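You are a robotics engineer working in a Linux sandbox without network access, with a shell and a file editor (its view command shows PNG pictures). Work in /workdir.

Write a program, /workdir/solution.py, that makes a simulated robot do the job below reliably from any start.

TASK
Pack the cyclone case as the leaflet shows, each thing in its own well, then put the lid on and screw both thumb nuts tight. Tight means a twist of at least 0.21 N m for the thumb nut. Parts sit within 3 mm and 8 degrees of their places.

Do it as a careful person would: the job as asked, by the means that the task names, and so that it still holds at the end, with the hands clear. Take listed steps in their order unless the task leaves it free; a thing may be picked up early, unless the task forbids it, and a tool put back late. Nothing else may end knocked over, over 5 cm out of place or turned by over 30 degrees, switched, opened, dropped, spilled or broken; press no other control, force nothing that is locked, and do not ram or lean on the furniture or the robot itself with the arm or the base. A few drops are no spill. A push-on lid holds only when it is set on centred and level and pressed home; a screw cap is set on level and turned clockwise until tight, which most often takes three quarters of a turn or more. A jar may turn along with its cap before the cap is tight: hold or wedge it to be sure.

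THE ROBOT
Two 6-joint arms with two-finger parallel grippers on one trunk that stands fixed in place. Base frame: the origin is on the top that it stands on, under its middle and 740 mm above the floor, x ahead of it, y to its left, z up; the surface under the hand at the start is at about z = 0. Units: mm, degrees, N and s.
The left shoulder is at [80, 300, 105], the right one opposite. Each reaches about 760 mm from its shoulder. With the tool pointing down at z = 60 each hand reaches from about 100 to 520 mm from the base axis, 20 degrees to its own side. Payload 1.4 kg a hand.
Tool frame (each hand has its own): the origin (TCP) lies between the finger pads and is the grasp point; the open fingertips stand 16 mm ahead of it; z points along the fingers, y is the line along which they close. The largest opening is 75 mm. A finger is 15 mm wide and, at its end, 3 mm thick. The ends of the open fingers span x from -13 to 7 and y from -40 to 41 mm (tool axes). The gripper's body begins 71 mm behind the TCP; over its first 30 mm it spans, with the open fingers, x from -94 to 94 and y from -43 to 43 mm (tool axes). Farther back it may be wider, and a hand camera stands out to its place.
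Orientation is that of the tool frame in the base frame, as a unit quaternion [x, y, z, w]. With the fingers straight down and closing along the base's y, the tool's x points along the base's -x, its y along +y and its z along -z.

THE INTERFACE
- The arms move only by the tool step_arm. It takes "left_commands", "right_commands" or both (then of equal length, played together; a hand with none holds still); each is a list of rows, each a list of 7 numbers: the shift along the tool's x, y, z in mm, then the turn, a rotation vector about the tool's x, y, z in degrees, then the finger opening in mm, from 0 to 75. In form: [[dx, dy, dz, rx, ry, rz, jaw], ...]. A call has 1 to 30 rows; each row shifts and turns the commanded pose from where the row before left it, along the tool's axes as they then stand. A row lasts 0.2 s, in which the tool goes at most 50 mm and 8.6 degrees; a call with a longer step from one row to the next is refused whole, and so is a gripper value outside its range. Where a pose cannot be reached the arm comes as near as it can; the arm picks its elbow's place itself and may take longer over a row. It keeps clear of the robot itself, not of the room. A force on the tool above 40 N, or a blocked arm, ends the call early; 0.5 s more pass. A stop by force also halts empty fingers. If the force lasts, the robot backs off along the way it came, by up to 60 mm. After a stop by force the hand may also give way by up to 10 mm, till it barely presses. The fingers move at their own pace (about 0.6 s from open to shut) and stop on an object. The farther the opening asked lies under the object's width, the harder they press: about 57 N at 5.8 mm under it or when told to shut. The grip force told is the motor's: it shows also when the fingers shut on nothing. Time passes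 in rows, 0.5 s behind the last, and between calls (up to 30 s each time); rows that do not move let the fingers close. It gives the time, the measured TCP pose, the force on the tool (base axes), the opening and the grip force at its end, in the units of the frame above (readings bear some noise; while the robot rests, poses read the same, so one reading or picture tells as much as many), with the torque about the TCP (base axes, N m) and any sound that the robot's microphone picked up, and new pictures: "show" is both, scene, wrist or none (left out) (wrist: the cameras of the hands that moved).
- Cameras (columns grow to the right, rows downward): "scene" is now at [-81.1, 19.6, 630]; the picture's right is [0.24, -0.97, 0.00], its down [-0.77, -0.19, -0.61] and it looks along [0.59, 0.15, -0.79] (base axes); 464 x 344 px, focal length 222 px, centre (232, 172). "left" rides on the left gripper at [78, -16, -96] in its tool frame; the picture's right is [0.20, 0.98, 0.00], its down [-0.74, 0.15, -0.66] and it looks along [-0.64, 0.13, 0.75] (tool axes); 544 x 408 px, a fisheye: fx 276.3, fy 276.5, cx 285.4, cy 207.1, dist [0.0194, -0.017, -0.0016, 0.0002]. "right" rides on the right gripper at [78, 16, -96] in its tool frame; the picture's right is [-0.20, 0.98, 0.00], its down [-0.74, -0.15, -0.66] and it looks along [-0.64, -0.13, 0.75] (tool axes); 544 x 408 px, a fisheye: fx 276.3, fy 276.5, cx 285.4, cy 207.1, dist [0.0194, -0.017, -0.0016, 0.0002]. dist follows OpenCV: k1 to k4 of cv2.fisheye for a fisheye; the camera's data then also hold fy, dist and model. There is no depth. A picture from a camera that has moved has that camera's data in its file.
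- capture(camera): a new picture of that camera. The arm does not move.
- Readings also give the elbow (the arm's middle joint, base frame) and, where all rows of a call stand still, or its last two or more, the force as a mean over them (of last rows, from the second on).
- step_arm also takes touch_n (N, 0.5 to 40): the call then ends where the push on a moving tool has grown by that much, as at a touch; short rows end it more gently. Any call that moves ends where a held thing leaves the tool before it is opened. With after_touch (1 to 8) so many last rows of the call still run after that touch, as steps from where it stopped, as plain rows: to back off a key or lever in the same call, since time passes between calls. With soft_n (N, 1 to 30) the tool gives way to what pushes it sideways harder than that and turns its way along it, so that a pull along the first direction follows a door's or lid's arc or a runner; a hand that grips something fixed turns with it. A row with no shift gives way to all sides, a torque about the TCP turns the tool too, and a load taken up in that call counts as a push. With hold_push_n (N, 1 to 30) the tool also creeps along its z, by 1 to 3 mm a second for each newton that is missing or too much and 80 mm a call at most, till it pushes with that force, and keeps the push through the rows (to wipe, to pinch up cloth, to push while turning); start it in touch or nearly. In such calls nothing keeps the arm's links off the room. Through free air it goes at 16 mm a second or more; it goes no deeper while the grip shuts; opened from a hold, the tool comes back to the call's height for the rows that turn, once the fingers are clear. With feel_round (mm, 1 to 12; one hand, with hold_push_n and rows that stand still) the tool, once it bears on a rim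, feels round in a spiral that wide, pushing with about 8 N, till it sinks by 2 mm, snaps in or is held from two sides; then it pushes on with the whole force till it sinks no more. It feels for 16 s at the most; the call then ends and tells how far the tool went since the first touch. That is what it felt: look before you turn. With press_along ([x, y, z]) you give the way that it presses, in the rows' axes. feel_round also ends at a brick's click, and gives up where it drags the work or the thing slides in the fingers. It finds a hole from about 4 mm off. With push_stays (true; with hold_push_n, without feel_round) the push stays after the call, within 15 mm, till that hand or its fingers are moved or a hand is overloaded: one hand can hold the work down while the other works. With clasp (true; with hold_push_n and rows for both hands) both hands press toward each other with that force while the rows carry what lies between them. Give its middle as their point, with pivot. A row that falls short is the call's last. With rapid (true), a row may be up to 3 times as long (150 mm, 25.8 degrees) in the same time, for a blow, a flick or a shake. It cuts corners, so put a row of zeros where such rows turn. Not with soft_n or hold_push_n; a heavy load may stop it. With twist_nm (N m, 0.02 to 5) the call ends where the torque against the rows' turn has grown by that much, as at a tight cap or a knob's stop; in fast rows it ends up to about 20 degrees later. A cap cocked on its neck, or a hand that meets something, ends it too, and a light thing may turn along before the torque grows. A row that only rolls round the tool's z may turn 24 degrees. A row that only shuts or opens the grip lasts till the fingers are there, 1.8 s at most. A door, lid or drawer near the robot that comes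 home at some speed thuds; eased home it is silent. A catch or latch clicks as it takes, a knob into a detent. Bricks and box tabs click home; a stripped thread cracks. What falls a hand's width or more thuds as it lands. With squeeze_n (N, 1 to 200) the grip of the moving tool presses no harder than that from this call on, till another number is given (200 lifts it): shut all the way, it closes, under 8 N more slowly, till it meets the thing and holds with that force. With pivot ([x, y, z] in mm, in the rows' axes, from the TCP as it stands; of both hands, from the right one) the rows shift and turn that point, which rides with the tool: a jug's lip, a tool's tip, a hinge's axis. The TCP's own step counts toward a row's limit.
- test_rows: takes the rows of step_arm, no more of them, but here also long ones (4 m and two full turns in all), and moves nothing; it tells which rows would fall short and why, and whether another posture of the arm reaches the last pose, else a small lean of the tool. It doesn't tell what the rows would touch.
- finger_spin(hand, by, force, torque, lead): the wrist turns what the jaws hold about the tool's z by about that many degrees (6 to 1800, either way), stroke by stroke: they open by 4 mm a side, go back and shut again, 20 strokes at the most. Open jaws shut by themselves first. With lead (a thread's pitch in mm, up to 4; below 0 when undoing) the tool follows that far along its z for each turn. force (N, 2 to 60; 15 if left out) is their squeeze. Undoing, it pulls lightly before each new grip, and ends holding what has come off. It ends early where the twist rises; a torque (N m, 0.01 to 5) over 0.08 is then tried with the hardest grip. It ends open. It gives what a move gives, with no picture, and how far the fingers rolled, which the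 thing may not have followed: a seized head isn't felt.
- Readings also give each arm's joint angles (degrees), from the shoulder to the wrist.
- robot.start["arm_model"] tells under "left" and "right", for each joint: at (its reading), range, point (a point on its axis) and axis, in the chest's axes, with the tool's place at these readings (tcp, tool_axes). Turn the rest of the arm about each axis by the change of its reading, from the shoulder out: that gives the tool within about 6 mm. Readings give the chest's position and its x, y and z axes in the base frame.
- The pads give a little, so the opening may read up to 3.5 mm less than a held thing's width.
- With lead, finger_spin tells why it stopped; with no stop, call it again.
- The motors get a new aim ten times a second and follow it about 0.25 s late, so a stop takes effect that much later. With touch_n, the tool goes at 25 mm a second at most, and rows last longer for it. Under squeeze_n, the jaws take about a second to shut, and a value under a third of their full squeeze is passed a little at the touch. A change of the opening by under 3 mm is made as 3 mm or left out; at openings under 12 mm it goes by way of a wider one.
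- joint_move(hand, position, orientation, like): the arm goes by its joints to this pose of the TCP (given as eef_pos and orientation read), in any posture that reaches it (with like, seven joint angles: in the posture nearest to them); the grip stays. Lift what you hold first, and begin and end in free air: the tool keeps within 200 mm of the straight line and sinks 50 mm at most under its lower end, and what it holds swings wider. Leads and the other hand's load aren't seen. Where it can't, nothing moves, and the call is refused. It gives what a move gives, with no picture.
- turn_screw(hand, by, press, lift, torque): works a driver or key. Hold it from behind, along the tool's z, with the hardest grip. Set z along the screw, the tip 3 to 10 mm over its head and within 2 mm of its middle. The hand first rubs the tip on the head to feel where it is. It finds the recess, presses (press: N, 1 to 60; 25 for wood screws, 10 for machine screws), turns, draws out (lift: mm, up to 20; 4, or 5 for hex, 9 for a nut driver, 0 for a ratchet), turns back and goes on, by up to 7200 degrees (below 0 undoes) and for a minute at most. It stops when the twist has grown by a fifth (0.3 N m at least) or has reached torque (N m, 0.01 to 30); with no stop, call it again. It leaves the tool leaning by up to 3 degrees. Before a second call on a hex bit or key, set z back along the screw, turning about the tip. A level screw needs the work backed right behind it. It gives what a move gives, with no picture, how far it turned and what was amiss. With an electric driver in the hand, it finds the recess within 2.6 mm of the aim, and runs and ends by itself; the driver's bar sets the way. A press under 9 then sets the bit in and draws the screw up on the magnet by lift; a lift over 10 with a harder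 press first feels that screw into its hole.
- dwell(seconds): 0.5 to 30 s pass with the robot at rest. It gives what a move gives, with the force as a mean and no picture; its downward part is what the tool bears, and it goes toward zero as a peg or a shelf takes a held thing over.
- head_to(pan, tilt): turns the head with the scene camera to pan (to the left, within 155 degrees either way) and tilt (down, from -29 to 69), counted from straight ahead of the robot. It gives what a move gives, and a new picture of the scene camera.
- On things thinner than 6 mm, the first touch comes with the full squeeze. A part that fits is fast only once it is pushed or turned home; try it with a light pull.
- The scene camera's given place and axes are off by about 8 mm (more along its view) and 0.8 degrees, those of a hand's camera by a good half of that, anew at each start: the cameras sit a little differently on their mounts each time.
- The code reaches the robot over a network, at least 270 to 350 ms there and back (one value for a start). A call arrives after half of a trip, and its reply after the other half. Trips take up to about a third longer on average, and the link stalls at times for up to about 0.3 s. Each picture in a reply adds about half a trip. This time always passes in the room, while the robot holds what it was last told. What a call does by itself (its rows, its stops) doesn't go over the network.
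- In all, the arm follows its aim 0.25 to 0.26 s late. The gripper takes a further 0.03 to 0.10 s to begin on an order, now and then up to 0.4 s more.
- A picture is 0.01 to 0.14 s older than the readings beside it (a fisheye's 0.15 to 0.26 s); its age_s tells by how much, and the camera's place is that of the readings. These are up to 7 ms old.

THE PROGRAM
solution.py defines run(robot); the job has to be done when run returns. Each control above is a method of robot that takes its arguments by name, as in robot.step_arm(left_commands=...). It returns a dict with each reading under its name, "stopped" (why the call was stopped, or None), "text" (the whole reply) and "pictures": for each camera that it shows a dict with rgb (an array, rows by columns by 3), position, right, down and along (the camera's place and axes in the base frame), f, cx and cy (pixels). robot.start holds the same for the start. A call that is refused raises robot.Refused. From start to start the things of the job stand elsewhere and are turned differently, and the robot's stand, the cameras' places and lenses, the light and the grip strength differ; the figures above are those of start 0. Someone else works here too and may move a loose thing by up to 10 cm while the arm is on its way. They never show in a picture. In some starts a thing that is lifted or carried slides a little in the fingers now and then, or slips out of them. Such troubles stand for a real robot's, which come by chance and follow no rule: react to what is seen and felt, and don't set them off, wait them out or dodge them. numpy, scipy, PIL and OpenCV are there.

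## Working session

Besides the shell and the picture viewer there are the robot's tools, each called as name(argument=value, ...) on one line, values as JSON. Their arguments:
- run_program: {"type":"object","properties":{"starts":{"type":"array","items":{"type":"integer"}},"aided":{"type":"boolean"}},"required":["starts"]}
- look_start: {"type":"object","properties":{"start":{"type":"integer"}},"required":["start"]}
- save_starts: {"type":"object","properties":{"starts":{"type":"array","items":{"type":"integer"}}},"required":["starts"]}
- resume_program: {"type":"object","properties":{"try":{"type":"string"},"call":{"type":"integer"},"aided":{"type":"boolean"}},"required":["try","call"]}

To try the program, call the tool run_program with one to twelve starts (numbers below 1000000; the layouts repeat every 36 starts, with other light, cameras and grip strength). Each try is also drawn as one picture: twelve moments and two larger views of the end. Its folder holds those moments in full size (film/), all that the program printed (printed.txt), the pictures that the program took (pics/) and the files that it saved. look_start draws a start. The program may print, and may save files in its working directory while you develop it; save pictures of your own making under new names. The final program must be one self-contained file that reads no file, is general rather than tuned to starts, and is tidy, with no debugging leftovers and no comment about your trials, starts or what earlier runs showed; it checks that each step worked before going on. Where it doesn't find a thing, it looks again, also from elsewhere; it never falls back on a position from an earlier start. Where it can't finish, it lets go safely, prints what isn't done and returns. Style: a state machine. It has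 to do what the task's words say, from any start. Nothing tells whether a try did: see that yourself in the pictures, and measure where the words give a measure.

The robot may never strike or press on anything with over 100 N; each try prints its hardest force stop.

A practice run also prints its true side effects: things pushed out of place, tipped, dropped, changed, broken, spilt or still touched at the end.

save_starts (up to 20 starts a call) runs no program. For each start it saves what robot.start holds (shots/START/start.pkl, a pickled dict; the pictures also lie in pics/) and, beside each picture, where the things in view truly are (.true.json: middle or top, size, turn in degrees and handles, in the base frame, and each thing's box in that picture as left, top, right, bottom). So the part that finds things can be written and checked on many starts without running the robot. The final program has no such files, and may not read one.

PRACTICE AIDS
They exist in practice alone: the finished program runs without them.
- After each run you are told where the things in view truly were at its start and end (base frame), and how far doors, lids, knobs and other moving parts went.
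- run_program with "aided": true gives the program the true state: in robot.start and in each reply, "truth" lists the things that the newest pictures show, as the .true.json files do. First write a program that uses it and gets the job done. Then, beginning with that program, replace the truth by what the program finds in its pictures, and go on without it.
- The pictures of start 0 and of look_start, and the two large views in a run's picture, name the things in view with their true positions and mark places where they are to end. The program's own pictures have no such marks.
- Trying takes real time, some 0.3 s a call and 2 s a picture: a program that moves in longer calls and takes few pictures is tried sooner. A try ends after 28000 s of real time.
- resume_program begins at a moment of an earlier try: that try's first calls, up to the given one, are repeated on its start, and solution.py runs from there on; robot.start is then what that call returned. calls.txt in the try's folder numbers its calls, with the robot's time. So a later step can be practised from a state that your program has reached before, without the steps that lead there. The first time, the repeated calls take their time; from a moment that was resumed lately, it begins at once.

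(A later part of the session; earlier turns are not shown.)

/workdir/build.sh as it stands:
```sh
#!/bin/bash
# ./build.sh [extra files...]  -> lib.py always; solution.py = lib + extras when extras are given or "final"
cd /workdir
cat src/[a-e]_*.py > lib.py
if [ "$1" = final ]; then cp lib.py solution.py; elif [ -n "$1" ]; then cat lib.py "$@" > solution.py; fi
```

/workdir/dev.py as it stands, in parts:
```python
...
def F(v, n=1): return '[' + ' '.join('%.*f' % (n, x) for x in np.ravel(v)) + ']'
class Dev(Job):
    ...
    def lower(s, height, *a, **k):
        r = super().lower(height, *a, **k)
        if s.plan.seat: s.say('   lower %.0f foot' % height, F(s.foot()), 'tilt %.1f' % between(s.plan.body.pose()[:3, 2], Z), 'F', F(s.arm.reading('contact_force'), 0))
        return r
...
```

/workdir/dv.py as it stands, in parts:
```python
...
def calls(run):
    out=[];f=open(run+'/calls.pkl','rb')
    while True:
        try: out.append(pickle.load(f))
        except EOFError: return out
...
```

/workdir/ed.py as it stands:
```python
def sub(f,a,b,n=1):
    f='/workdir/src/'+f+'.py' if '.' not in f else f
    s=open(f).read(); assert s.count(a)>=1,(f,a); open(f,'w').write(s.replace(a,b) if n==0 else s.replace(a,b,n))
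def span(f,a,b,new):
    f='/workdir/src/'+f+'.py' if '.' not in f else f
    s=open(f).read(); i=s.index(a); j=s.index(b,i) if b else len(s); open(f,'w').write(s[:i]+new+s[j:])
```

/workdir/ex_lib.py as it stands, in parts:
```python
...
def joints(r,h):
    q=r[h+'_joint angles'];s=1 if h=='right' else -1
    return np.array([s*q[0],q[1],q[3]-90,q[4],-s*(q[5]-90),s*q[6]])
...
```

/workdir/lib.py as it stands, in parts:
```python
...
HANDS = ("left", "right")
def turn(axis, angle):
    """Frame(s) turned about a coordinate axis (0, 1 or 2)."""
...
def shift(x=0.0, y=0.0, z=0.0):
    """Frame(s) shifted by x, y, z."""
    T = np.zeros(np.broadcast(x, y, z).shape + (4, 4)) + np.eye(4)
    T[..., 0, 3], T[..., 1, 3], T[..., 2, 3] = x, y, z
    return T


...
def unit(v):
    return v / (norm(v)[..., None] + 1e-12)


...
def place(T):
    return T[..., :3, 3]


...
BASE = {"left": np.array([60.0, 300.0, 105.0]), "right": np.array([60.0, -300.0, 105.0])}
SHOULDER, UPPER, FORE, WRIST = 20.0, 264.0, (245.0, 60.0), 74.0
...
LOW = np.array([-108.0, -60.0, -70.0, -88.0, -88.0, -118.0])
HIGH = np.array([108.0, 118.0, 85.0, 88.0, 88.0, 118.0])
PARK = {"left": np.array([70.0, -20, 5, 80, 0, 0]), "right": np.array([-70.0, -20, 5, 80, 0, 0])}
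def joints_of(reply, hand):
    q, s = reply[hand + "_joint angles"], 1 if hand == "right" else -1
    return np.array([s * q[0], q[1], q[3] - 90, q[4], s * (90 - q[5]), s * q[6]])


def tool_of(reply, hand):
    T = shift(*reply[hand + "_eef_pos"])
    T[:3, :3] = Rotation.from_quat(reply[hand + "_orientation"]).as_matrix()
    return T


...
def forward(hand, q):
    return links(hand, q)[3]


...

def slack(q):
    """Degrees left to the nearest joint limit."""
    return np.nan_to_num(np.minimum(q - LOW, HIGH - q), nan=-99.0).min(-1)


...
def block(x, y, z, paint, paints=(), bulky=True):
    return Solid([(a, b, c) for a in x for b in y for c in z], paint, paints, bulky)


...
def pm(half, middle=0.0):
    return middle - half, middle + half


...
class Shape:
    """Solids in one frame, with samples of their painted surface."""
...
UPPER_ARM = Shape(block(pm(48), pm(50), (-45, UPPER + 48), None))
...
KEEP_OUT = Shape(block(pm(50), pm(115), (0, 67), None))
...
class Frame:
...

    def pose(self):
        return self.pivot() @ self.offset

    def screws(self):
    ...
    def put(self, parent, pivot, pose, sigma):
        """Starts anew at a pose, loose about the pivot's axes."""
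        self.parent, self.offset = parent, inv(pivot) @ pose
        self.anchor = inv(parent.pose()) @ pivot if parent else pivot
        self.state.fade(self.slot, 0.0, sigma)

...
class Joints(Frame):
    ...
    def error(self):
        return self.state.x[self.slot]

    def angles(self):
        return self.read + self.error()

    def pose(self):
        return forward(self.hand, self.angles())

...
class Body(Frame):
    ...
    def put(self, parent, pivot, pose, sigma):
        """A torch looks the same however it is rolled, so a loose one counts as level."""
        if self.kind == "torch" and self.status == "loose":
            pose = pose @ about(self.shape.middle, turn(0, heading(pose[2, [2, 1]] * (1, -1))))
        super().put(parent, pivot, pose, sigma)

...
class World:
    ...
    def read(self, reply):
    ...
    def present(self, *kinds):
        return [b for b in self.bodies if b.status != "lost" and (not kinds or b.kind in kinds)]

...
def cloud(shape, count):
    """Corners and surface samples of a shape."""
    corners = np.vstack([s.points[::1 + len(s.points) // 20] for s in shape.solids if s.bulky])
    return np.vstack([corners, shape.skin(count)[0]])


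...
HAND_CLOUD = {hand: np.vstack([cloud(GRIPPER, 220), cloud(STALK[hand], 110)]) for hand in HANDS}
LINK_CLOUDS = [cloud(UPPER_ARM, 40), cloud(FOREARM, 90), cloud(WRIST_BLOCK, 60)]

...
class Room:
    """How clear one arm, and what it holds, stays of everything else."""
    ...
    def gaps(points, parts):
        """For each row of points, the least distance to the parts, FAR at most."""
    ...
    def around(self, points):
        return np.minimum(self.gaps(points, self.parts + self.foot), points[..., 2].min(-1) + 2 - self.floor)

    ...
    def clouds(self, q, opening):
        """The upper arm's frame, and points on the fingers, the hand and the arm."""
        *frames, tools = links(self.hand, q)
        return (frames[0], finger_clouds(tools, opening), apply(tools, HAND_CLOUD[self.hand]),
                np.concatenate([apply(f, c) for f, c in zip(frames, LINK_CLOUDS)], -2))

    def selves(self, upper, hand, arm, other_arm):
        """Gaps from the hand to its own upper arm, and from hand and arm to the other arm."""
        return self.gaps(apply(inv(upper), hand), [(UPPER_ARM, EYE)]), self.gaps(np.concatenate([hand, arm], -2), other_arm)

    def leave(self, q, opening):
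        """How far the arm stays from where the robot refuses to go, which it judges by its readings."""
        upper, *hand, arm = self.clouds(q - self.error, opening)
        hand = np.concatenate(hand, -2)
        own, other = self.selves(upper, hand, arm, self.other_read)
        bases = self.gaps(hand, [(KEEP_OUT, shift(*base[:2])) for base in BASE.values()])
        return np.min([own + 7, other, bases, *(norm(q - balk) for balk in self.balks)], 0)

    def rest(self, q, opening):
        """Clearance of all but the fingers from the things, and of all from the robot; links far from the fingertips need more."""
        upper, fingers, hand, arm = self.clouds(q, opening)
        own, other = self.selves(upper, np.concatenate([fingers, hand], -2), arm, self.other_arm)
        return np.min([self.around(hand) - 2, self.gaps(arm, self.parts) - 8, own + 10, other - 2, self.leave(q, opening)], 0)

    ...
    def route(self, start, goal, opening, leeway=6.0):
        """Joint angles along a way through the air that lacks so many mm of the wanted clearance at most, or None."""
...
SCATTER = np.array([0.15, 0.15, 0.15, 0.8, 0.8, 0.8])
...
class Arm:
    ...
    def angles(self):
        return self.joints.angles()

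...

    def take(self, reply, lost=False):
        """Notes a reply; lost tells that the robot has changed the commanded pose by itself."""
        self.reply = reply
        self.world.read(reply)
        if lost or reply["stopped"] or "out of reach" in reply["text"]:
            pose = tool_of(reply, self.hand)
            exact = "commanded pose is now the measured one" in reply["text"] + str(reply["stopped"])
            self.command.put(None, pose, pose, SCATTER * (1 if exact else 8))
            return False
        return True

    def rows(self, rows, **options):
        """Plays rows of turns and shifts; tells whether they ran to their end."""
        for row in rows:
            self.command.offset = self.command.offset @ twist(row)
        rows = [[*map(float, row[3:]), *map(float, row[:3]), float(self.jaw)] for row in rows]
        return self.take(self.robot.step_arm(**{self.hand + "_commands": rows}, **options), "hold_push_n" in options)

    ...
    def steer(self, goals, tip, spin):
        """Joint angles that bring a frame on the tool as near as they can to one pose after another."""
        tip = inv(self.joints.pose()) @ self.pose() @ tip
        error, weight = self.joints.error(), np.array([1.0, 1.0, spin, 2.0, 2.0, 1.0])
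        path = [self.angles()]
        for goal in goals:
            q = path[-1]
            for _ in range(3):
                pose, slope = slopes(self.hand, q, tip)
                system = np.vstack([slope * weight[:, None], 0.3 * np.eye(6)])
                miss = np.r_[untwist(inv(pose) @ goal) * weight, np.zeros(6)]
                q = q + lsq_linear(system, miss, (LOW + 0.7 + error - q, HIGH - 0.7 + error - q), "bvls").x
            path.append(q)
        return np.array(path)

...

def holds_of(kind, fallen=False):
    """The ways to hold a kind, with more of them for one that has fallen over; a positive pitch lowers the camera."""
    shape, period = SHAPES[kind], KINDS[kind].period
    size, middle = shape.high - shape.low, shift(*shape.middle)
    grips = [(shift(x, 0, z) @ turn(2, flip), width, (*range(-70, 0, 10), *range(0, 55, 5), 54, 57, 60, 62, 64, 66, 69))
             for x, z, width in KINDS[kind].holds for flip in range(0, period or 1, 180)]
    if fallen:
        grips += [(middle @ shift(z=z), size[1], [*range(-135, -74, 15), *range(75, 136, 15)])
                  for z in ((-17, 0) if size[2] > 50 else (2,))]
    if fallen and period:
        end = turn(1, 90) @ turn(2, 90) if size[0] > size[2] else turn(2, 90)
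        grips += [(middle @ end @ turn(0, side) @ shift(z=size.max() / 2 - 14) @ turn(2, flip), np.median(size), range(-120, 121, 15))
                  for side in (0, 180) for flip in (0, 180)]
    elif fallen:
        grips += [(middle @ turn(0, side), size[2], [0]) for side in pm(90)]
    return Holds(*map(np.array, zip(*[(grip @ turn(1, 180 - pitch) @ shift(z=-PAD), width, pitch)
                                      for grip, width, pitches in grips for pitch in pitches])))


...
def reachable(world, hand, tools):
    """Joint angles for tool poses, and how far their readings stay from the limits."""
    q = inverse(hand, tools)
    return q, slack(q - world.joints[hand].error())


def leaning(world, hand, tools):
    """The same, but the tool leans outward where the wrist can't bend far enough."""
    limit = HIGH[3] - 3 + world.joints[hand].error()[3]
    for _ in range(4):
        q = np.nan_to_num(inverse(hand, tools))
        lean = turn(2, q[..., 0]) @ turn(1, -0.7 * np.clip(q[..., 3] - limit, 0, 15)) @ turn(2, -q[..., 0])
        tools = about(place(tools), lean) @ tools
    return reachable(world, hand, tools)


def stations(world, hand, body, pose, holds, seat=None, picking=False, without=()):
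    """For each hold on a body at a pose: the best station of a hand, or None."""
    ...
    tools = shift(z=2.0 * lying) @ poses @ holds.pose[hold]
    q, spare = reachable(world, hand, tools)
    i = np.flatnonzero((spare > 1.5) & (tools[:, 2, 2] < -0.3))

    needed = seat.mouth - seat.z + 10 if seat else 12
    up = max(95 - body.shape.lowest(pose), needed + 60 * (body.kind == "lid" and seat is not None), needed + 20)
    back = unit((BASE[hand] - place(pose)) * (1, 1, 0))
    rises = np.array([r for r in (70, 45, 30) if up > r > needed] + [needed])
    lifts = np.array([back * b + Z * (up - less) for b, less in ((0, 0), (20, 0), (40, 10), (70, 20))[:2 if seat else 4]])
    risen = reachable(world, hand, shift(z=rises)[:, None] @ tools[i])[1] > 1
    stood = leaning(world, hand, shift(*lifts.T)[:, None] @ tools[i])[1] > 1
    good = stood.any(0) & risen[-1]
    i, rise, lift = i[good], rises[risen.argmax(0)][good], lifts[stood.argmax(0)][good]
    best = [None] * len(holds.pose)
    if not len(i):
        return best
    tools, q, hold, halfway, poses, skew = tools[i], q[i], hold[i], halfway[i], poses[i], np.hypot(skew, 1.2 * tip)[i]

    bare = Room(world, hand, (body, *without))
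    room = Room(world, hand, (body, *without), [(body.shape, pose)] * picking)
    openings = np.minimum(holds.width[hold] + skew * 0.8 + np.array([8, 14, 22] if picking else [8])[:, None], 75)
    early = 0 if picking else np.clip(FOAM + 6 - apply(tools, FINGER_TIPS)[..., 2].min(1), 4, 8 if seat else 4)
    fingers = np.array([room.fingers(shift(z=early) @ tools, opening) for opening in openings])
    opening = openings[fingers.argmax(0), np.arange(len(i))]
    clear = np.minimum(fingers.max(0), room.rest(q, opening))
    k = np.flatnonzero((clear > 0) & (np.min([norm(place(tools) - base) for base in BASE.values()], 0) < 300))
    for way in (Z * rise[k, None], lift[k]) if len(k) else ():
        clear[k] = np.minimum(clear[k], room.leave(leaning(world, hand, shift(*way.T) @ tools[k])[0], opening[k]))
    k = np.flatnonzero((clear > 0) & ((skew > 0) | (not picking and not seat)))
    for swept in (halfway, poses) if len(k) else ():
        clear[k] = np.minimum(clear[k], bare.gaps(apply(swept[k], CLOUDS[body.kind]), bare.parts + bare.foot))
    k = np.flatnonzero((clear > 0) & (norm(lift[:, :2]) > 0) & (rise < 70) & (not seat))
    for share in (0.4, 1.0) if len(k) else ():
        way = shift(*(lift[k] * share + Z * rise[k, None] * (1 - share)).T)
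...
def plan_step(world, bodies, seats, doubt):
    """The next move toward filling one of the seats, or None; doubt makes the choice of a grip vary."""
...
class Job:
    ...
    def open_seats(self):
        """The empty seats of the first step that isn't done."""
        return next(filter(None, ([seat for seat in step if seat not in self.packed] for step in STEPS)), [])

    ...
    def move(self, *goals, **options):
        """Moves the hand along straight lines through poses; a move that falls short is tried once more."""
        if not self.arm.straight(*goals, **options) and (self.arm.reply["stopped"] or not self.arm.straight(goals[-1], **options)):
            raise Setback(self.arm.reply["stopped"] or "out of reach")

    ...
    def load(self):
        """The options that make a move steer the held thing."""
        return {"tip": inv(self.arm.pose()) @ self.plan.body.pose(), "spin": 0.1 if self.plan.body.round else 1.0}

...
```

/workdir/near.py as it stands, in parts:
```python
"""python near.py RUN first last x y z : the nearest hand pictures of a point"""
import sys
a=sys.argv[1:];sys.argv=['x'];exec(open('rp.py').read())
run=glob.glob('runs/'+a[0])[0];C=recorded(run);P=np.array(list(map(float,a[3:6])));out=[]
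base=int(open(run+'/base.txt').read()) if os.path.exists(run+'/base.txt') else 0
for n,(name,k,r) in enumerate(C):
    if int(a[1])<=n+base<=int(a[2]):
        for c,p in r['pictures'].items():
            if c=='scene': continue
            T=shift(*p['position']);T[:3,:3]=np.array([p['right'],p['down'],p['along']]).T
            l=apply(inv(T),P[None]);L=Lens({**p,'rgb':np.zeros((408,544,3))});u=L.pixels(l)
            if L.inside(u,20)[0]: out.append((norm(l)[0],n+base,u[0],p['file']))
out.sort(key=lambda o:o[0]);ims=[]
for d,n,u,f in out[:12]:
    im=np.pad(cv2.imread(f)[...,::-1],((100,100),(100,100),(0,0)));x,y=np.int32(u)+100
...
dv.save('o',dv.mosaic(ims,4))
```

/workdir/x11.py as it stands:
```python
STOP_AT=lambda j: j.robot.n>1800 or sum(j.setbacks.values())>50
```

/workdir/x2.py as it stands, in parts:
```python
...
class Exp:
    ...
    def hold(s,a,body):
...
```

```bash
cd /workdir; sed -n '/^\[630 /,/^\[791 /p' runs/035_start31/log.txt | grep "look match" | cut -c1-190 | head -30; cat > t.py <<'E'
import sys;sys.argv=['x'];exec(open('rp.py').read())
job=load('runs/035_start31/ck_0791_choose.pkl',None);w=job.world
b=w.present('bandage')[0];holds=holds_of('bandage')
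for h in HANDS:
    room=Room(w,h,[b],[(b.shape,b.pose())])
    spin,k=(a.ravel() for a in np.meshgrid(np.arange(0,360,10),np.arange(len(holds.pose))))
    tools=b.pose()@turn(2,spin)@holds.pose[k];q,sp=reachable(w,h,tools);i=np.flatnonzero(sp>1.5);q=q[i];tools=tools[i]
    if not len(i): print(h,'none');continue
    upper,fingers,hand,arm=room.clouds(q,44);own,other=room.selves(upper,np.concatenate([fingers,hand],-2),arm,room.other_arm)
    u2,f2,h2,a2=room.clouds(q-room.error,44);H=np.concatenate([f2,h2],-2);o2,t2=room.selves(u2,H,a2,room.other_read)
    R=np.c_[room.fingers(tools,44),room.around(hand)-2,room.gaps(arm,room.parts)-8,own+10,other-2,o2+7,t2,room.gaps(H,[(KEEP_OUT,shift(*base[:2])) for base in BASE.values()])]
    print(h,len(i))
    for n in np.argsort(-R.min(1))[:8]: print(holds.pitch[k[i[n]]],spin[i[n]],F(q[n],0),F(R[n],0))
E
python t.py | cut -c1-250
```

```text
[632 1384]    look matchbox loose fit 2.6 32/40 err [-0.1 -1.3 -0.9] tilt 0/0
[634 1387]    look matchbox loose fit 2.5 35/47 err [-0.1 -1.1 -0.9] tilt 0/0
[640 1399]    look matchbox held fit 1.7 33/37 err [0.1 -0.6 -0.7] tilt 3/3
[642 1405]    look matchbox held fit 2.9 29/38 err [0.6 -0.5 -1.6] tilt 0/1
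[644 1408]    look matchbox held fit 3.4 31/37 err [0.3 -0.6 -1.2] tilt 0/0
[650 1419]    look matchbox held fit 3.4 31/38 err [0.8 -0.1 -0.9] tilt 2/2
[655 1428]    look matchbox held fit 3.2 29/38 err [0.8 -0.0 -1.5] tilt 1/2
[661 1438]    look matchbox held fit 3.3 27/39 err [0.8 0.1 -0.6] tilt 1/2
[667 1449]    look matchbox held fit 3.4 28/39 err [0.8 -0.5 -1.1] tilt 1/2
[673 1460]    look matchbox held fit 3.3 26/39 err [1.4 -0.1 -1.5] tilt 1/3
[679 1471]    look matchbox held fit 3.2 36/42 err [0.5 -0.6 -1.6] tilt 2/3
[685 1482]    look matchbox held fit 3.3 34/43 err [1.1 -0.4 -1.3] tilt 1/1
[691 1493]    look matchbox held fit 3.3 32/42 err [0.4 -0.2 -0.9] tilt 1/1
[698 1505]    look matchbox held fit 2.7 31/42 err [-0.5 -0.0 -0.7] tilt 0/0
[700 1513]    look matchbox held fit 3.0 35/40 err [-0.4 -0.3 -0.0] tilt 0/0
[702 1516]    look matchbox held fit 3.4 36/40 err [-0.3 -0.5 -0.6] tilt 2/2
[708 1527]    look matchbox held fit 3.2 34/38 err [-0.7 -0.6 -0.5] tilt 2/2
[714 1538]    look matchbox held fit 3.1 33/38 err [-0.2 -0.8 0.5] tilt 1/1
[720 1549]    look matchbox held fit 3.1 34/37 err [0.1 -0.0 0.2] tilt 1/1
[726 1560]    look matchbox held fit 3.3 33/38 err [-0.2 -0.2 0.3] tilt 0/0
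[732 1570]    look matchbox held fit 3.1 33/40 err [-0.8 -0.3 -0.3] tilt 0/1
[738 1581]    look matchbox held fit 3.1 32/37 err [0.0 -0.4 0.4] tilt 0/1
[744 1592]    look matchbox held fit 3.2 29/32 err [-0.2 -0.5 0.3] tilt 0/0
[749 1601]    look matchbox held fit 3.2 35/38 err [-0.3 -0.6 0.3] tilt 0/1
[756 1613]    look matchbox held fit 2.9 30/37 err [-0.1 0.0 -0.4] tilt 1/1
[758 1618]    look matchbox held fit 1.6 32/39 err [0.9 -1.7 0.0] tilt 0/1
[763 1626]    look matchbox loose fit 2.8 36/37 err [-0.4 -0.9 -0.6] tilt 0/0
[766 1642]    look matchbox loose fit 2.3 38/43 err [-0.5 -0.7 -0.6] tilt 0/0
[768 1646]    look matchbox loose fit 2.3 46/58 err [-0.5 -0.6 -0.6] tilt 0/0
[773 1656]    look matchbox held fit 2.4 45/55 err [-0.9 -0.9 -0.2] tilt 1/1
left 183
50 280 [-72 56 -43 57 -47 63] [4 15 22 40 17 37 7 2]
54 280 [-71 54 -38 52 -51 62] [4 7 22 40 22 37 12 2]
45 280 [-73 59 -51 64 -42 63] [4 25 22 40 10 37 2 2]
57 280 [-70 53 -34 48 -54 62] [4 4 22 40 24 37 12 2]
60 280 [-69 52 -31 44 -56 61] [4 6 22 40 24 37 12 2]
62 280 [-69 51 -29 41 -58 60] [4 5 22 40 24 37 12 2]
-50 90 [-65 75 -66 79 -50 -93] [4 17 7 40 26 37 15 2]
64 270 [-68 71 -68 77 -64 80] [4 -0 22 40 27 37 16 5]
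right 351
-50 90 [28 24 34 82 2 1] [4 17 5 6 28 8 30 14]
-20 50 [8 -11 49 71 7 21] [4 28 8 9 28 13 30 24]
-50 100 [35 24 34 82 -1 -1] [4 19 8 5 28 7 30 9]
-50 110 [41 24 35 82 -4 -3] [4 20 13 4 28 6 30 5]
-30 30 [-7 -5 49 72 13 24] [4 28 3 3 28 8 30 19]
-20 60 [13 -10 48 71 6 16] [4 28 7 2 28 6 30 26]
-50 120 [48 23 36 81 -7 -6] [4 18 7 3 28 4 30 2]
-20 40 [3 -13 50 71 9 25] [4 28 10 2 28 9 30 21]
```

```bash
cd /workdir; cat >> t.py <<'E'
    for n in np.argsort(-R.min(1))[:8]:
        T=tools[n];print(holds.pitch[k[i[n]]],spin[i[n]],'tool z',F(T[:3,2],2))
        back=unit((BASE[h]-place(b.pose()))*(1,1,0))
        for v in [Z*12,Z*30,Z*45,Z*70]+[back*bb+Z*(95-l) for bb,l in ((0,0),(20,0),(40,10),(70,20),(-30,0),(-60,10))]:
            qq,s=leaning(w,h,(shift(*v)@T)[None]);print('    ',F(v,0),F(qq,0),F(s,0),F(room.leave(np.nan_to_num(qq),44),0),F(room.rest(np.nan_to_num(qq),44),0))
        if n==np.argsort(-R.min(1))[1]: break
E
python t.py | grep -A11 "tool z" | cut -c1-150
```

```text
50 280 tool z [-0.62 -0.45 -0.64]
     [0 0 12] [-72 56 -46 60 -47 63] [23] [2] [2]
     [0 0 30] [-72 57 -52 65 -47 63] [18] [5] [5]
     [0 0 45] [-72 59 -59 70 -47 63] [11] [5] [5]
     [0 0 70] [-72 nan nan nan -47 63] [-99] [13] [13]
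     [0 0 95] [-72 nan nan nan -47 63] [-99] [13] [13]
     [-3 20 95] [-71 57 -69 81 -47 63] [1] [9] [9]
     [-6 40 85] [-71 44 -42 68 -47 64] [25] [16] [16]
     [-10 69 75] [-70 35 -24 60 -47 65] [33] [29] [22]
     [4 -30 95] [-72 nan nan nan -46 62] [-99] [9] [9]
     [8 -59 85] [-73 nan nan nan -46 61] [-99] [5] [5]
54 280 tool z [-0.65 -0.48 -0.59]
     [0 0 12] [-71 54 -40 54 -51 62] [29] [2] [2]
     [0 0 30] [-71 54 -45 59 -51 62] [25] [11] [11]
     [0 0 45] [-71 55 -50 63 -51 62] [20] [12] [12]
     [0 0 70] [-71 58 -62 72 -51 62] [7] [12] [12]
     [0 0 95] [-71 nan nan nan -51 62] [-99] [12] [12]
     [-3 20 95] [-70 51 -54 72 -51 63] [15] [16] [16]
     [-6 40 85] [-70 42 -37 63 -51 64] [30] [20] [20]
     [-10 69 75] [-69 34 -20 57 -51 65] [37] [30] [22]
     [4 -30 95] [-71 nan nan nan -50 61] [-99] [7] [7]
     [8 -59 85] [-72 nan nan nan -50 61] [-99] [3] [3]
right 351
--
-50 90 tool z [-0.69 -0.34 -0.64]
     [0 0 12] [28 22 33 85 2 1] [6] [7] [5]
     [0 0 30] [28 17 33 88 2 1] [3] [6] [4]
     [0 0 45] [28 9 33 89 2 1] [1] [5] [4]
     [0 0 70] [28 -3 31 91 2 1] [-1] [7] [2]
     [0 0 95] [28 -14 28 93 2 1] [-3] [11] [10]
     [-17 -11 95] [28 -19 31 95 1 1] [-4] [4] [3]
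     [-34 -21 85] [28 -20 36 95 1 1] [-5] [-6] [-11]
     [-59 -37 75] [27 -24 43 96 0 0] [-5] [-31] [-31]
     [25 16 95] [29 -7 22 92 2 2] [-2] [23] [5]
     [51 32 85] [29 2 18 91 2 2] [-1] [30] [4]
-20 50 tool z [-0.33 0.08 -0.94]
     [0 0 12] [8 -12 47 74 7 21] [16] [12] [5]
     [0 0 30] [8 -14 43 79 7 21] [11] [9] [3]
     [0 0 45] [8 -15 41 83 7 21] [7] [8] [-0]
     [0 0 70] [8 -19 36 88 7 21] [2] [14] [6]
     [0 0 95] [8 -29 33 90 7 21] [0] [24] [16]
     [-17 -11 95] [5 -37 35 91 6 18] [-1] [8] [1]
     [-34 -21 85] [1 -42 39 92 5 14] [-2] [-13] [-19]
     [-59 -37 75] [-6 -53 42 95 2 7] [-5] [-36] [-36]
     [25 16 95] [11 -18 28 89 8 24] [2] [30] [15]
     [51 32 85] [14 -7 23 88 9 26] [3] [30] [4]
```

```bash
cd /workdir; cat > t.py <<'E'
import sys;sys.argv=['x'];exec(open('rp.py').read())
C=dv.calls('runs/035_start31')
for i in list(range(641,655))+list(range(742,754)):
    n,k,r=C[i];print(i,len(k['left_commands']),F(joints_of(r,'left')),F(r['left_eef_pos']),F(r['left_contact_force'],0),F(r['left_moment'],2),r['left_width'])
job=load('runs/035_start31/ck_0642_fit.pkl',None);print(job.station.hold.round(2),job.plan.seat)
E
python t.py | cut -c1-200; python near.py 035_start31 740 750 290 104 50 2>&1 | tail -2
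```

```text
641 16 [-52.6 2.6 5.5 74.3 1.0 83.4] [285.1 82.5 155.4] [3 -4 3] [0.04 0.01 0.06] 15.6
642 1 [-52.6 2.6 5.5 74.3 1.1 83.3] [285.1 82.6 155.4] [2 -3 1] [0.06 0.01 0.02] 15.6
643 3 [-52.1 3.7 15.4 63.8 0.6 83.3] [287.9 81.4 105.9] [-1 3 -0] [-0.01 0.06 0.03] 15.6
644 1 [-52.0 3.7 15.5 63.8 0.6 83.3] [288.1 81.7 105.7] [-1 -1 2] [0.02 0.00 0.00] 15.6
645 6 [-52.2 3.3 17.2 62.6 0.5 83.3] [285.2 83.2 100.6] [-0 1 1] [0.04 0.02 -0.03] 15.6
646 6 [-52.1 3.2 16.5 63.0 1.0 83.6] [288.0 82.7 104.4] [1 0 1] [0.05 -0.02 -0.05] 15.6
647 6 [-52.3 3.3 16.7 63.0 0.8 83.4] [286.3 82.8 102.8] [0 1 1] [0.03 -0.04 -0.03] 15.6
648 6 [-52.7 3.3 18.4 61.1 1.3 83.0] [285.6 82.3 95.6] [1 -2 9] [0.20 0.16 0.02] 15.6
649 1 [-52.5 2.6 16.9 65.4 1.2 83.1] [279.3 91.4 104.5] [-1 -1 -3] [0.00 -0.06 0.05] 15.6
650 1 [-52.5 2.6 16.6 65.6 0.8 83.2] [279.1 90.4 105.6] [-1 0 -2] [-0.01 -0.01 0.02] 15.6
651 6 [-52.4 3.4 16.4 62.4 0.4 83.1] [287.0 78.9 103.3] [0 0 1] [0.03 0.01 0.01] 15.6
652 6 [-52.3 2.8 16.9 62.8 0.9 83.4] [286.1 83.0 104.2] [-0 -0 1] [0.01 0.00 -0.04] 15.6
653 6 [-52.5 3.0 18.8 60.8 1.1 83.1] [285.7 83.1 95.7] [0 -3 10] [0.25 0.19 0.00] 15.6
654 1 [-52.6 3.0 16.3 64.9 0.4 83.3] [280.4 85.9 104.7] [-2 4 -4] [-0.07 -0.02 -0.08] 15.6
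742 6 [-35.3 3.5 18.3 61.2 0.1 -79.9] [286.2 87.2 93.6] [3 -1 11] [0.38 0.10 -0.02] 15.6
743 1 [-34.9 3.6 15.7 63.9 -0.0 -79.3] [288.1 88.1 104.6] [-3 3 -3] [-0.09 -0.02 0.04] 15.6
744 1 [-35.0 3.6 15.6 63.8 0.1 -79.3] [288.1 87.7 104.6] [-4 2 -2] [-0.01 0.03 0.05] 15.6
745 6 [-35.3 4.5 15.7 61.1 0.6 -79.2] [296.6 81.2 100.9] [-1 2 -0] [0.03 0.05 -0.03] 15.6
746 6 [-35.3 4.5 16.1 62.7 0.3 -78.7] [289.1 86.0 98.1] [-2 1 1] [0.02 0.05 0.02] 15.6
747 6 [-35.3 4.3 17.4 61.1 0.3 -78.8] [289.6 85.8 93.7] [2 -1 12] [0.17 0.16 0.02] 15.6
748 1 [-35.0 3.8 16.0 63.9 0.4 -79.0] [286.9 90.2 101.5] [-1 -0 -4] [0.02 -0.03 -0.03] 15.6
749 1 [-35.0 3.9 15.9 63.8 0.4 -79.1] [287.7 89.5 102.3] [0 -1 -2] [0.00 -0.05 -0.01] 15.6
750 6 [-34.6 3.8 16.3 60.9 0.5 -79.6] [297.9 84.9 101.3] [0 1 2] [0.00 0.02 -0.05] 15.6
751 6 [-34.7 3.4 16.7 62.6 0.2 -80.1] [289.7 88.8 100.6] [0 1 2] [-0.02 0.01 -0.05] 15.6
752 6 [-34.6 3.8 16.4 62.9 0.2 -79.6] [289.8 89.1 100.5] [1 -0 2] [0.03 0.05 -0.04] 15.6
753 6 [-34.8 3.4 18.4 60.9 0.2 -79.7] [288.8 89.5 93.6] [2 1 10] [0.25 0.13 -0.03] 15.6
[[-1.   -0.01 -0.01  0.21]
 [-0.01  1.    0.01 -0.22]
 [ 0.01  0.01 -1.   50.23]
 [ 0.    0.    0.    1.  ]] Seat(kind='matchbox', x=43, y=-71, z=12.0, mouth=40.0)
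```

View /workdir/v/o.png

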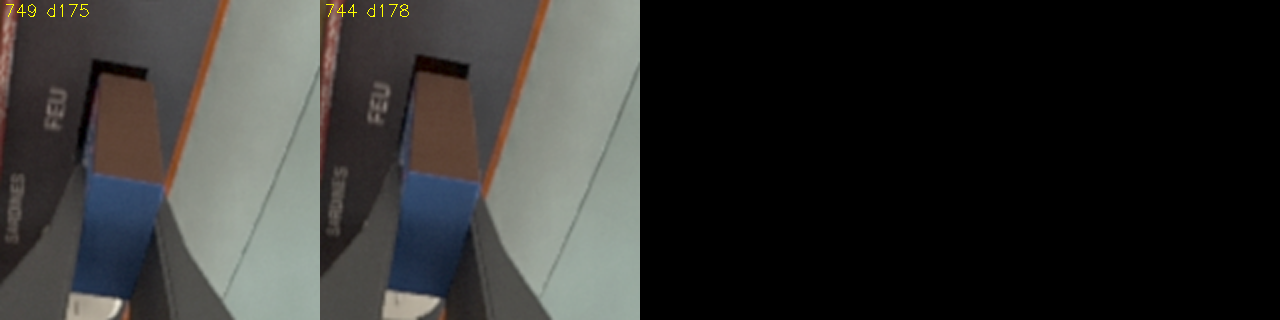

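```bash
cd /workdir; cat near.py; cat st2.py | head -40; cat st3.py | head -30
```

```text
"""python near.py RUN first last x y z : the nearest hand pictures of a point"""
import sys
a=sys.argv[1:];sys.argv=['x'];exec(open('rp.py').read())
run=glob.glob('runs/'+a[0])[0];C=recorded(run);P=np.array(list(map(float,a[3:6])));out=[]
base=int(open(run+'/base.txt').read()) if os.path.exists(run+'/base.txt') else 0
for n,(name,k,r) in enumerate(C):
    if int(a[1])<=n+base<=int(a[2]):
        for c,p in r['pictures'].items():
            if c=='scene': continue
            T=shift(*p['position']);T[:3,:3]=np.array([p['right'],p['down'],p['along']]).T
            l=apply(inv(T),P[None]);L=Lens({**p,'rgb':np.zeros((408,544,3))});u=L.pixels(l)
            if L.inside(u,20)[0]: out.append((norm(l)[0],n+base,u[0],p['file']))
out.sort(key=lambda o:o[0]);ims=[]
for d,n,u,f in out[:12]:
    im=np.pad(cv2.imread(f)[...,::-1],((100,100),(100,100),(0,0)));x,y=np.int32(u)+100
    im=cv2.resize(dv.gam(im[y-80:y+80,x-80:x+80]),None,fx=2,fy=2,interpolation=cv2.INTER_CUBIC);cv2.putText(im,'%d d%.0f'%(n,d),(4,16),0,.55,(255,255,0),1);ims.append(im)
dv.save('o',dv.mosaic(ims,4))
import re,glob,sys,collections
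tot=collections.defaultdict(list)
for f in sorted(glob.glob('runs/%s_start*/log.txt'%sys.argv[1])):
    n=0;o=[]
    for l in open(f):
        m=re.search(r'plunge fit (\w+)',l)
        if m: n+=1;k=m[1]
        if re.search(r'\] fit > ',l) and n:
            ok='recover' not in l;o.append('%s%d%s'%(k[:3],n,'' if ok else '!'));tot[k].append(n+(not ok)*10);n=0
    print(f.split('/')[1],' '.join(o))
for k,v in tot.items(): print(k,len(v),'first %.0f%%'%(100*sum(x==1 for x in v)/len(v)),'<=3 %.0f%%'%(100*sum(x<=3 for x in v)/len(v)),'fail',sum(x>10 for x in v))
import re,glob,sys
rows=[]
for f in sorted(glob.glob('runs/%s_start*/log.txt'%sys.argv[1])):
    n=0;E=[];M=[]
    for l in open(f):
        m=re.search(r'choose > approach (\w+) (\w+) cost (\d+) lean (\d+)',l)
        if m: lean=int(m[4]);hand=m[2]
        m=re.search(r'look \w+ held fit .* err \[(.*?)\]',l)
        if m: e=list(map(float,m[1].split()))
        m=re.search(r'plunge fit (\w+).*-> \[(.*?)\]',l)
        if m: n+=1;k=m[1];E.append(e);M.append(list(map(float,m[2].split())))
        if re.search(r'\] fit > ',l) and n:
            import numpy as np
            rows.append((k,lean,n+(10 if 'recover' in l else 0),f.split('/')[1][9:],hand,np.mean(E,0).round(1),np.mean(M[:-1] or M,0).round(1)));n=0;E=[];M=[]
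for r in sorted(rows,key=lambda r:r[:3]):
    if r[0] not in('lid',) and (r[0]!='battery' or r[2]>1): print(*r)
```

```bash
cd /workdir; python st2.py 035 | cut -c1-200; python st2.py 032 | tail -12;  grep -h SETBACK runs/035_start{38,4?,5?}/log.txt | sed 's/^\[[0-9 ]*\] //' | sed 's/row [0-9]*/row N/' | cut -c1-130 | sort | uniq -c | sort -rn | head
```

```text
035_start31 bat2 bat1 bat9! bat2 bat1 tub1 fla6 rad8 tor1 tin1 tin1 can1 can1 can2 mat9! mat9! mat2
035_start38 bat2 bat2 bat1 bat3 tub1 fla1 rad8 tor1 tin1 tin4 can1 can1 can1 ban1 mat3 lid1 nut1 nut1
035_start46 bat1 bat1 bat2 bat1 tub1 fla1 rad1 tor1 tin4 tin1 can1 can1 can1 ban1 mat1 lid1 nut1 nut1
035_start47 bat1 bat1 bat1 bat1 tub3 fla1 tor1 rad9! rad9! rad9! rad4 tin1 tin1 can2 can1 can1 ban1 mat1 lid1 nut2 nut2
035_start48 bat1 bat1 bat1 bat1 tub1 fla2 rad1 tor1 tin1 tin1 can1 can1 can1 ban1 mat9! mat1 lid1 nut1 nut1
035_start49 bat1 bat3 bat1 bat8 fla1 tub2 rad5 tor1 tin4 tin1 can1 can1 can1 ban1 mat4 lid1 nut1 nut1
035_start50 bat1 bat2 bat1 bat1 fla1 tub2 rad1 tor1 tin1 tin6 can1 can1 can1 ban1 mat8 lid1 nut1 nut1
035_start52 bat2 bat2 bat2 bat3 tub2 fla1 rad1 tor1 tin1 tin1 can2 can1 can1 ban1 mat2 lid1 nut1 nut1
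035_start54 bat2 bat1 bat1 bat1 fla1 tub3 rad1 tor1 tin1 tin2 can1 can1 can1 ban1 mat2 lid1 nut1 nut4
035_start55 bat1 bat1 bat2 bat1 fla2 tub1 rad1 tor1 tin1 tin1 can1 can1 can2 ban1 mat9! mat9! mat1 lid1 nut1 nut6
035_start56 bat1 bat1 bat5 bat1 fla6 tub1 rad1 tor1 tin2 tin1 can1 can1 can1 ban1 mat1 lid1 nut1 nut2
035_start57 bat1 bat1 bat2 bat1 fla2 tub1 rad1 tor1 tin1 tin1 can1 can1 can1 can1 ban1 mat6 lid1 nut1 nut1
battery 49 first 63% <=3 94% fail 1
tube 12 first 58% <=3 100% fail 0
flask 12 first 58% <=3 83% fail 0
radio 15 first 53% <=3 53% fail 3
torch 12 first 100% <=3 100% fail 0
tin 24 first 75% <=3 83% fail 0
candle 37 first 89% <=3 100% fail 0
matchbox 17 first 29% <=3 53% fail 5
bandage 11 first 100% <=3 100% fail 0
lid 11 first 100% <=3 100% fail 0
nut 22 first 77% <=3 91% fail 0
032_start61 bat1 bat2 bat1 bat3 fla1 tub1 rad9! rad2 tor1 tin1 tin1 can1 can1 can7 ban2 mat6 lid2 nut1 nut7
battery 43 first 72% <=3 100% fail 0
tube 10 first 80% <=3 100% fail 0
flask 9 first 78% <=3 78% fail 0
radio 10 first 30% <=3 60% fail 1
torch 10 first 90% <=3 90% fail 1
tin 18 first 78% <=3 89% fail 0
candle 27 first 93% <=3 93% fail 0
bandage 9 first 56% <=3 100% fail 0
matchbox 10 first 20% <=3 30% fail 1
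lid 9 first 89% <=3 100% fail 0
nut 18 first 61% <=3 83% fail 0
      6 SETBACK lift Setback('stopped in row N (left hand): the held thing left the tool; the commanded pose is now the measured one')
      3 SETBACK fit Setback("the radio doesn't go into its seat")
      3 SETBACK fit Setback("the matchbox doesn't go into its seat")
      2 SETBACK approach Setback("the nut doesn't show clearly")
      1 SETBACK sink Setback("the candle doesn't go down")
      1 SETBACK set_down Setback('stopped in row N (left hand): the held thing left the tool; the commanded pose is now the measured one')
      1 SETBACK approach Setback("the battery doesn't show clearly")
```

```bash
cd /workdir; grep -l feel_round x*.py old/* old/*/* runs/*/solution.py 2>/dev/null | head -20; grep -h -i "feel" runs/*/calls.txt | head -5 | cut -c1-200; grep -il "felt\|sank" runs/*/log.txt runs/*/printed.txt | head
```

```text
x2.py
old/src_ctx5/e_job.py
old/src_ctx7/e_job.py
runs/014_start2/solution.py
runs/015_start2/solution.py
runs/016_start2/solution.py
runs/017_start2/solution.py
runs/018_start2/solution.py
runs/019_start2/solution.py
runs/020_start2/solution.py
runs/021_start2/solution.py
runs/022_start2/solution.py
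runs/024_start2/solution.py
runs/025_start10/solution.py
runs/025_start3/solution.py
runs/025_start4/solution.py
runs/025_start5/solution.py
runs/025_start6/solution.py
runs/025_start7/solution.py
runs/025_start8/solution.py
```

```bash
cd /workdir; grep -n -B14 -A14 feel_round old/src_ctx7/e_job.py | cut -c1-190; cat > t.py <<'E'
import sys;sys.argv=['x'];exec(open('rp.py').read())
for run in sorted(glob.glob('runs/02[45]_start*')+glob.glob('runs/01[89]_start*')):
    try: C=dv.calls(run)
    except Exception as e: continue
    for i,(n,k,r) in enumerate(C):
        if 'feel_round' in k: print(run[5:],i,k['feel_round'],k['hold_push_n'],[l for l in r['text'].split('\n') if 'felt' in l or 'feel' in l or 'touch' in l][:1])
E
python t.py | cut -c1-260 | head -50
```

```text
355-    def foot(self):
356-        """Where the held thing's foot is, from the middle of its seat on the table's level."""
357-        return place(inv(seat_pose(self.world, self.plan.seat._replace(z=0))) @ self.plan.body.pose())
358-
359-    def fit(self):
360-        """Lines the thing up over its seat, and lowers it gently till it sinks in."""
361-        body, seat, arm = self.plan.body, self.plan.seat, self.arm
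362-        for attempt in range(6):
363-            self.lower(seat.mouth + 7, 1)
364-            self.look()
365-            if norm(self.foot()[:2]) > 1.2:
366-                self.lower(seat.mouth + 5, 1.2, 2)
367-            self.lower(seat.mouth - 12, 1, free=False, step=10)
368-            if self.foot()[2] > seat.mouth - 4 and attempt % 3 == 2:
369:                arm.rows(STILL, hold_push_n=4, feel_round=5, press_along=(-arm.pose()[2, :3]).tolist())
370-                self.check_grip()
371-            if self.foot()[2] < seat.mouth - 4:
372-                return self.release if seat.kind == "nut" else self.sink
373-            self.world.touch(body, self.world.case, seat.mouth)
374-        raise Setback(f"the {body.kind} doesn't go into its seat")
375-
376-    def sink(self):
377-        """Takes the thing down to its seat; the lid has to get past the foam's edge."""
378-        seat = self.plan.seat
379-        lid = seat.kind == "lid"
380-        self.lower(seat.z + 1 - 3 * lid, 1, free=False, step=10)
381-        for depth in (0, 4, 8, None):
382-            if lid:
383-                self.look()
024_start2 227 5 4 ['the right tool went since the first touch: [-1.7, -1.6, -0.1]']
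024_start2 243 5 4 ['the right tool went since the first touch: [-1.3, -1.1, -0.1]']
025_start10 186 5 4 ['the left tool went since the first touch: [1.6, -0.8, 0.4]']
025_start10 202 5 4 ['the left tool went since the first touch: [1.4, -1.0, 0.2]']
025_start10 219 5 4 ['the left tool went since the first touch: [-0.7, 0.7, -0.6]']
025_start10 234 5 4 ['the left tool went since the first touch: [-0.2, 0.7, -0.6]']
025_start10 264 5 4 ['the left tool went since the first touch: [1.4, -0.2, 0.6]']
025_start10 280 5 4 ['the left tool went since the first touch: [3.4, 3.5, -3.0]']
025_start10 402 5 4 ['the left tool went since the first touch: [1.1, -0.3, 0.2]']
025_start10 418 5 4 ['the left tool went since the first touch: [1.6, -0.6, 0.4]']
025_start10 448 5 4 ['the left tool went since the first touch: [0.3, 0.3, -0.1]']
025_start10 544 5 4 ['the left tool went since the first touch: [-6.4, -5.2, 0.4]']
025_start3 352 5 4 ['the left tool went since the first touch: [2.5, -0.2, -0.2]']
025_start3 644 5 4 ['the right tool went since the first touch: [-0.8, 0.2, -5.0]']
025_start6 106 5 4 ['the left tool went since the first touch: [4.0, -0.1, 0.1]']
025_start6 256 5 4 ['the left tool went since the first touch: [-6.7, 1.1, -0.9]']
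025_start6 339 5 4 ['the left tool went since the first touch: [-1.6, 1.2, -27.1]']
025_start6 419 5 4 ['the left tool went since the first touch: [-3.3, -3.2, -0.1]']
025_start6 496 5 4 ['the left tool went since the first touch: [-0.4, -1.0, -25.6]']
025_start7 182 5 4 ['the left tool went since the first touch: [0.0, 0.6, -0.6]']
025_start7 332 5 4 ['the left tool went since the first touch: [-5.6, -4.2, -0.6]']
025_start8 101 5 4 ['the left tool went since the first touch: [1.7, -0.1, -0.2]']
025_start8 117 5 4 ['the left tool went since the first touch: [0.9, 0.9, 0.0]']
025_start8 134 5 4 ['the left tool went since the first touch: [1.8, -1.0, 0.1]']
025_start8 150 5 4 ['the left tool went since the first touch: [-1.1, 2.2, -0.9]']
```

```bash
cd /workdir; python - <<'E'
from ed import *
# A
span('d_move','    def take(self, reply, lost=False):','    def rows(self','''    def take(self, reply):
        """Notes a reply, and tells whether its call ran to the end; if not, the robot has changed the commanded pose."""
        self.reply, text = reply, reply["text"] + str(reply["stopped"])
        self.world.read(reply)
        if not reply["stopped"] and "out of reach" not in text:
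            return True
        pose, q = tool_of(reply, self.hand), self.joints.read
        if "joint 4 at its end" in text:
            pose = forward(self.hand, np.r_[q[:3], np.sign(q[3]) * HIGH[3], q[4:]])
        self.command.put(None, pose, pose, SCATTER * (1 if "commanded pose is now the measured one" in text else 8))
        return False

''')
sub('d_move',', **options), "hold_push_n" in options)',', **options))')
# B
sub('a_geom','''def slack(q):
    """Degrees left to the nearest joint limit."""
    return np.nan_to_num(np.minimum(q - LOW, HIGH - q), nan=-99.0).min(-1)''','''def slack(q, low=LOW, high=HIGH):
    """Degrees left to the nearest joint limit."""
    return np.nan_to_num(np.minimum(q - low, high - q), nan=-99.0).min(-1)''')
sub('c_vision','''    def pose(self):
        return forward(self.hand, self.angles())
''','''    def limits(self):
        """The range of the true angles; neither they nor their readings get past the joints' ends."""
        return LOW + np.maximum(self.error(), 0), HIGH + np.minimum(self.error(), 0)

    def pose(self):
        return forward(self.hand, self.angles())
''')
sub('d_plan','''    """Joint angles for tool poses, and how far their readings stay from the limits."""''','''    """Joint angles for tool poses, and how far they stay from the limits."""''')
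sub('d_plan','slack(q - world.joints[hand].error())','slack(q, *world.joints[hand].limits())')
sub('d_plan','limit = HIGH[3] - 3 + world.joints[hand].error()[3]','limit = world.joints[hand].limits()[1][3] - 3')
sub('d_move','''        error, weight = self.joints.error(), np.array''','''        (low, high), weight = self.joints.limits(), np.array''')
sub('d_move','(LOW + 0.7 + error - q, HIGH - 0.7 + error - q)','(low + 0.7 - q, high - 0.7 - q)')
# C
sub('d_move','LINK_CLOUDS = [cloud(UPPER_ARM, 40),','LINK_CLOUDS = [cloud(Shape(block(pm(48), pm(50), (20, UPPER + 48), None)), 40),')
# D
sub('d_plan','''    opening = openings[fingers.argmax(0), np.arange(len(i))]
    clear = np.minimum(fingers.max(0), room.rest(q, opening))
''','''    clears = np.minimum(fingers, [room.rest(q, opening) for opening in openings])
    opening, clear = openings[np.argmax(clears + fingers / 100, 0), np.arange(len(i))], clears.max(0)
''')
# E
sub('d_plan','((0, 0), (20, 0), (40, 10), (70, 20))[:2 if seat else 4]])','STANDOFFS[:2 if seat else None]])')
sub('d_plan','''

def holds_of''','''
# Where a standoff may lie instead of straight above: so far toward the arm's foot, and so much lower.
STANDOFFS = [(0, 0), (20, 0), (40, 10), (70, 20), (-30, 0), (-60, 10)]


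def holds_of''')
E
./build.sh spy.py dev.py x11.py; cat > t.py <<'E'
import sys;sys.argv=['x'];exec(open('rp.py').read())
job=load('runs/035_start31/ck_0791_choose.pkl',None);w=job.world
a=job.arms['right'];q=a.angles()
room=Room(w,'right',parked=False)
print(room.route(q,PARK['right'],38,13) is not None)
b=w.present('bandage')[0]
for h in HANDS:
    holds=holds_of('bandage');S=stations(w,h,b,b.pose(),holds,picking=True);print(h,[(int(p),round(s.cost)) for s,p in zip(S,holds.pitch) if s])
t=time.time();p=plan_step(w,[b],job.open_seats(),Counter());print(p.cost,p.seat,p.goal,p.pick.hand,time.time()-t)
E
python t.py | cut -c1-250
```

```text
True
left [(50, 18), (54, 17), (57, 17), (60, 17), (62, 18)]
right [(-40, 16), (-30, 5), (-20, 7), (-10, 20)]
13.784744076741344 Seat(kind='bandage', x=102, y=-71, z=12.0, mouth=40.0) None right 0.9674315452575684
```

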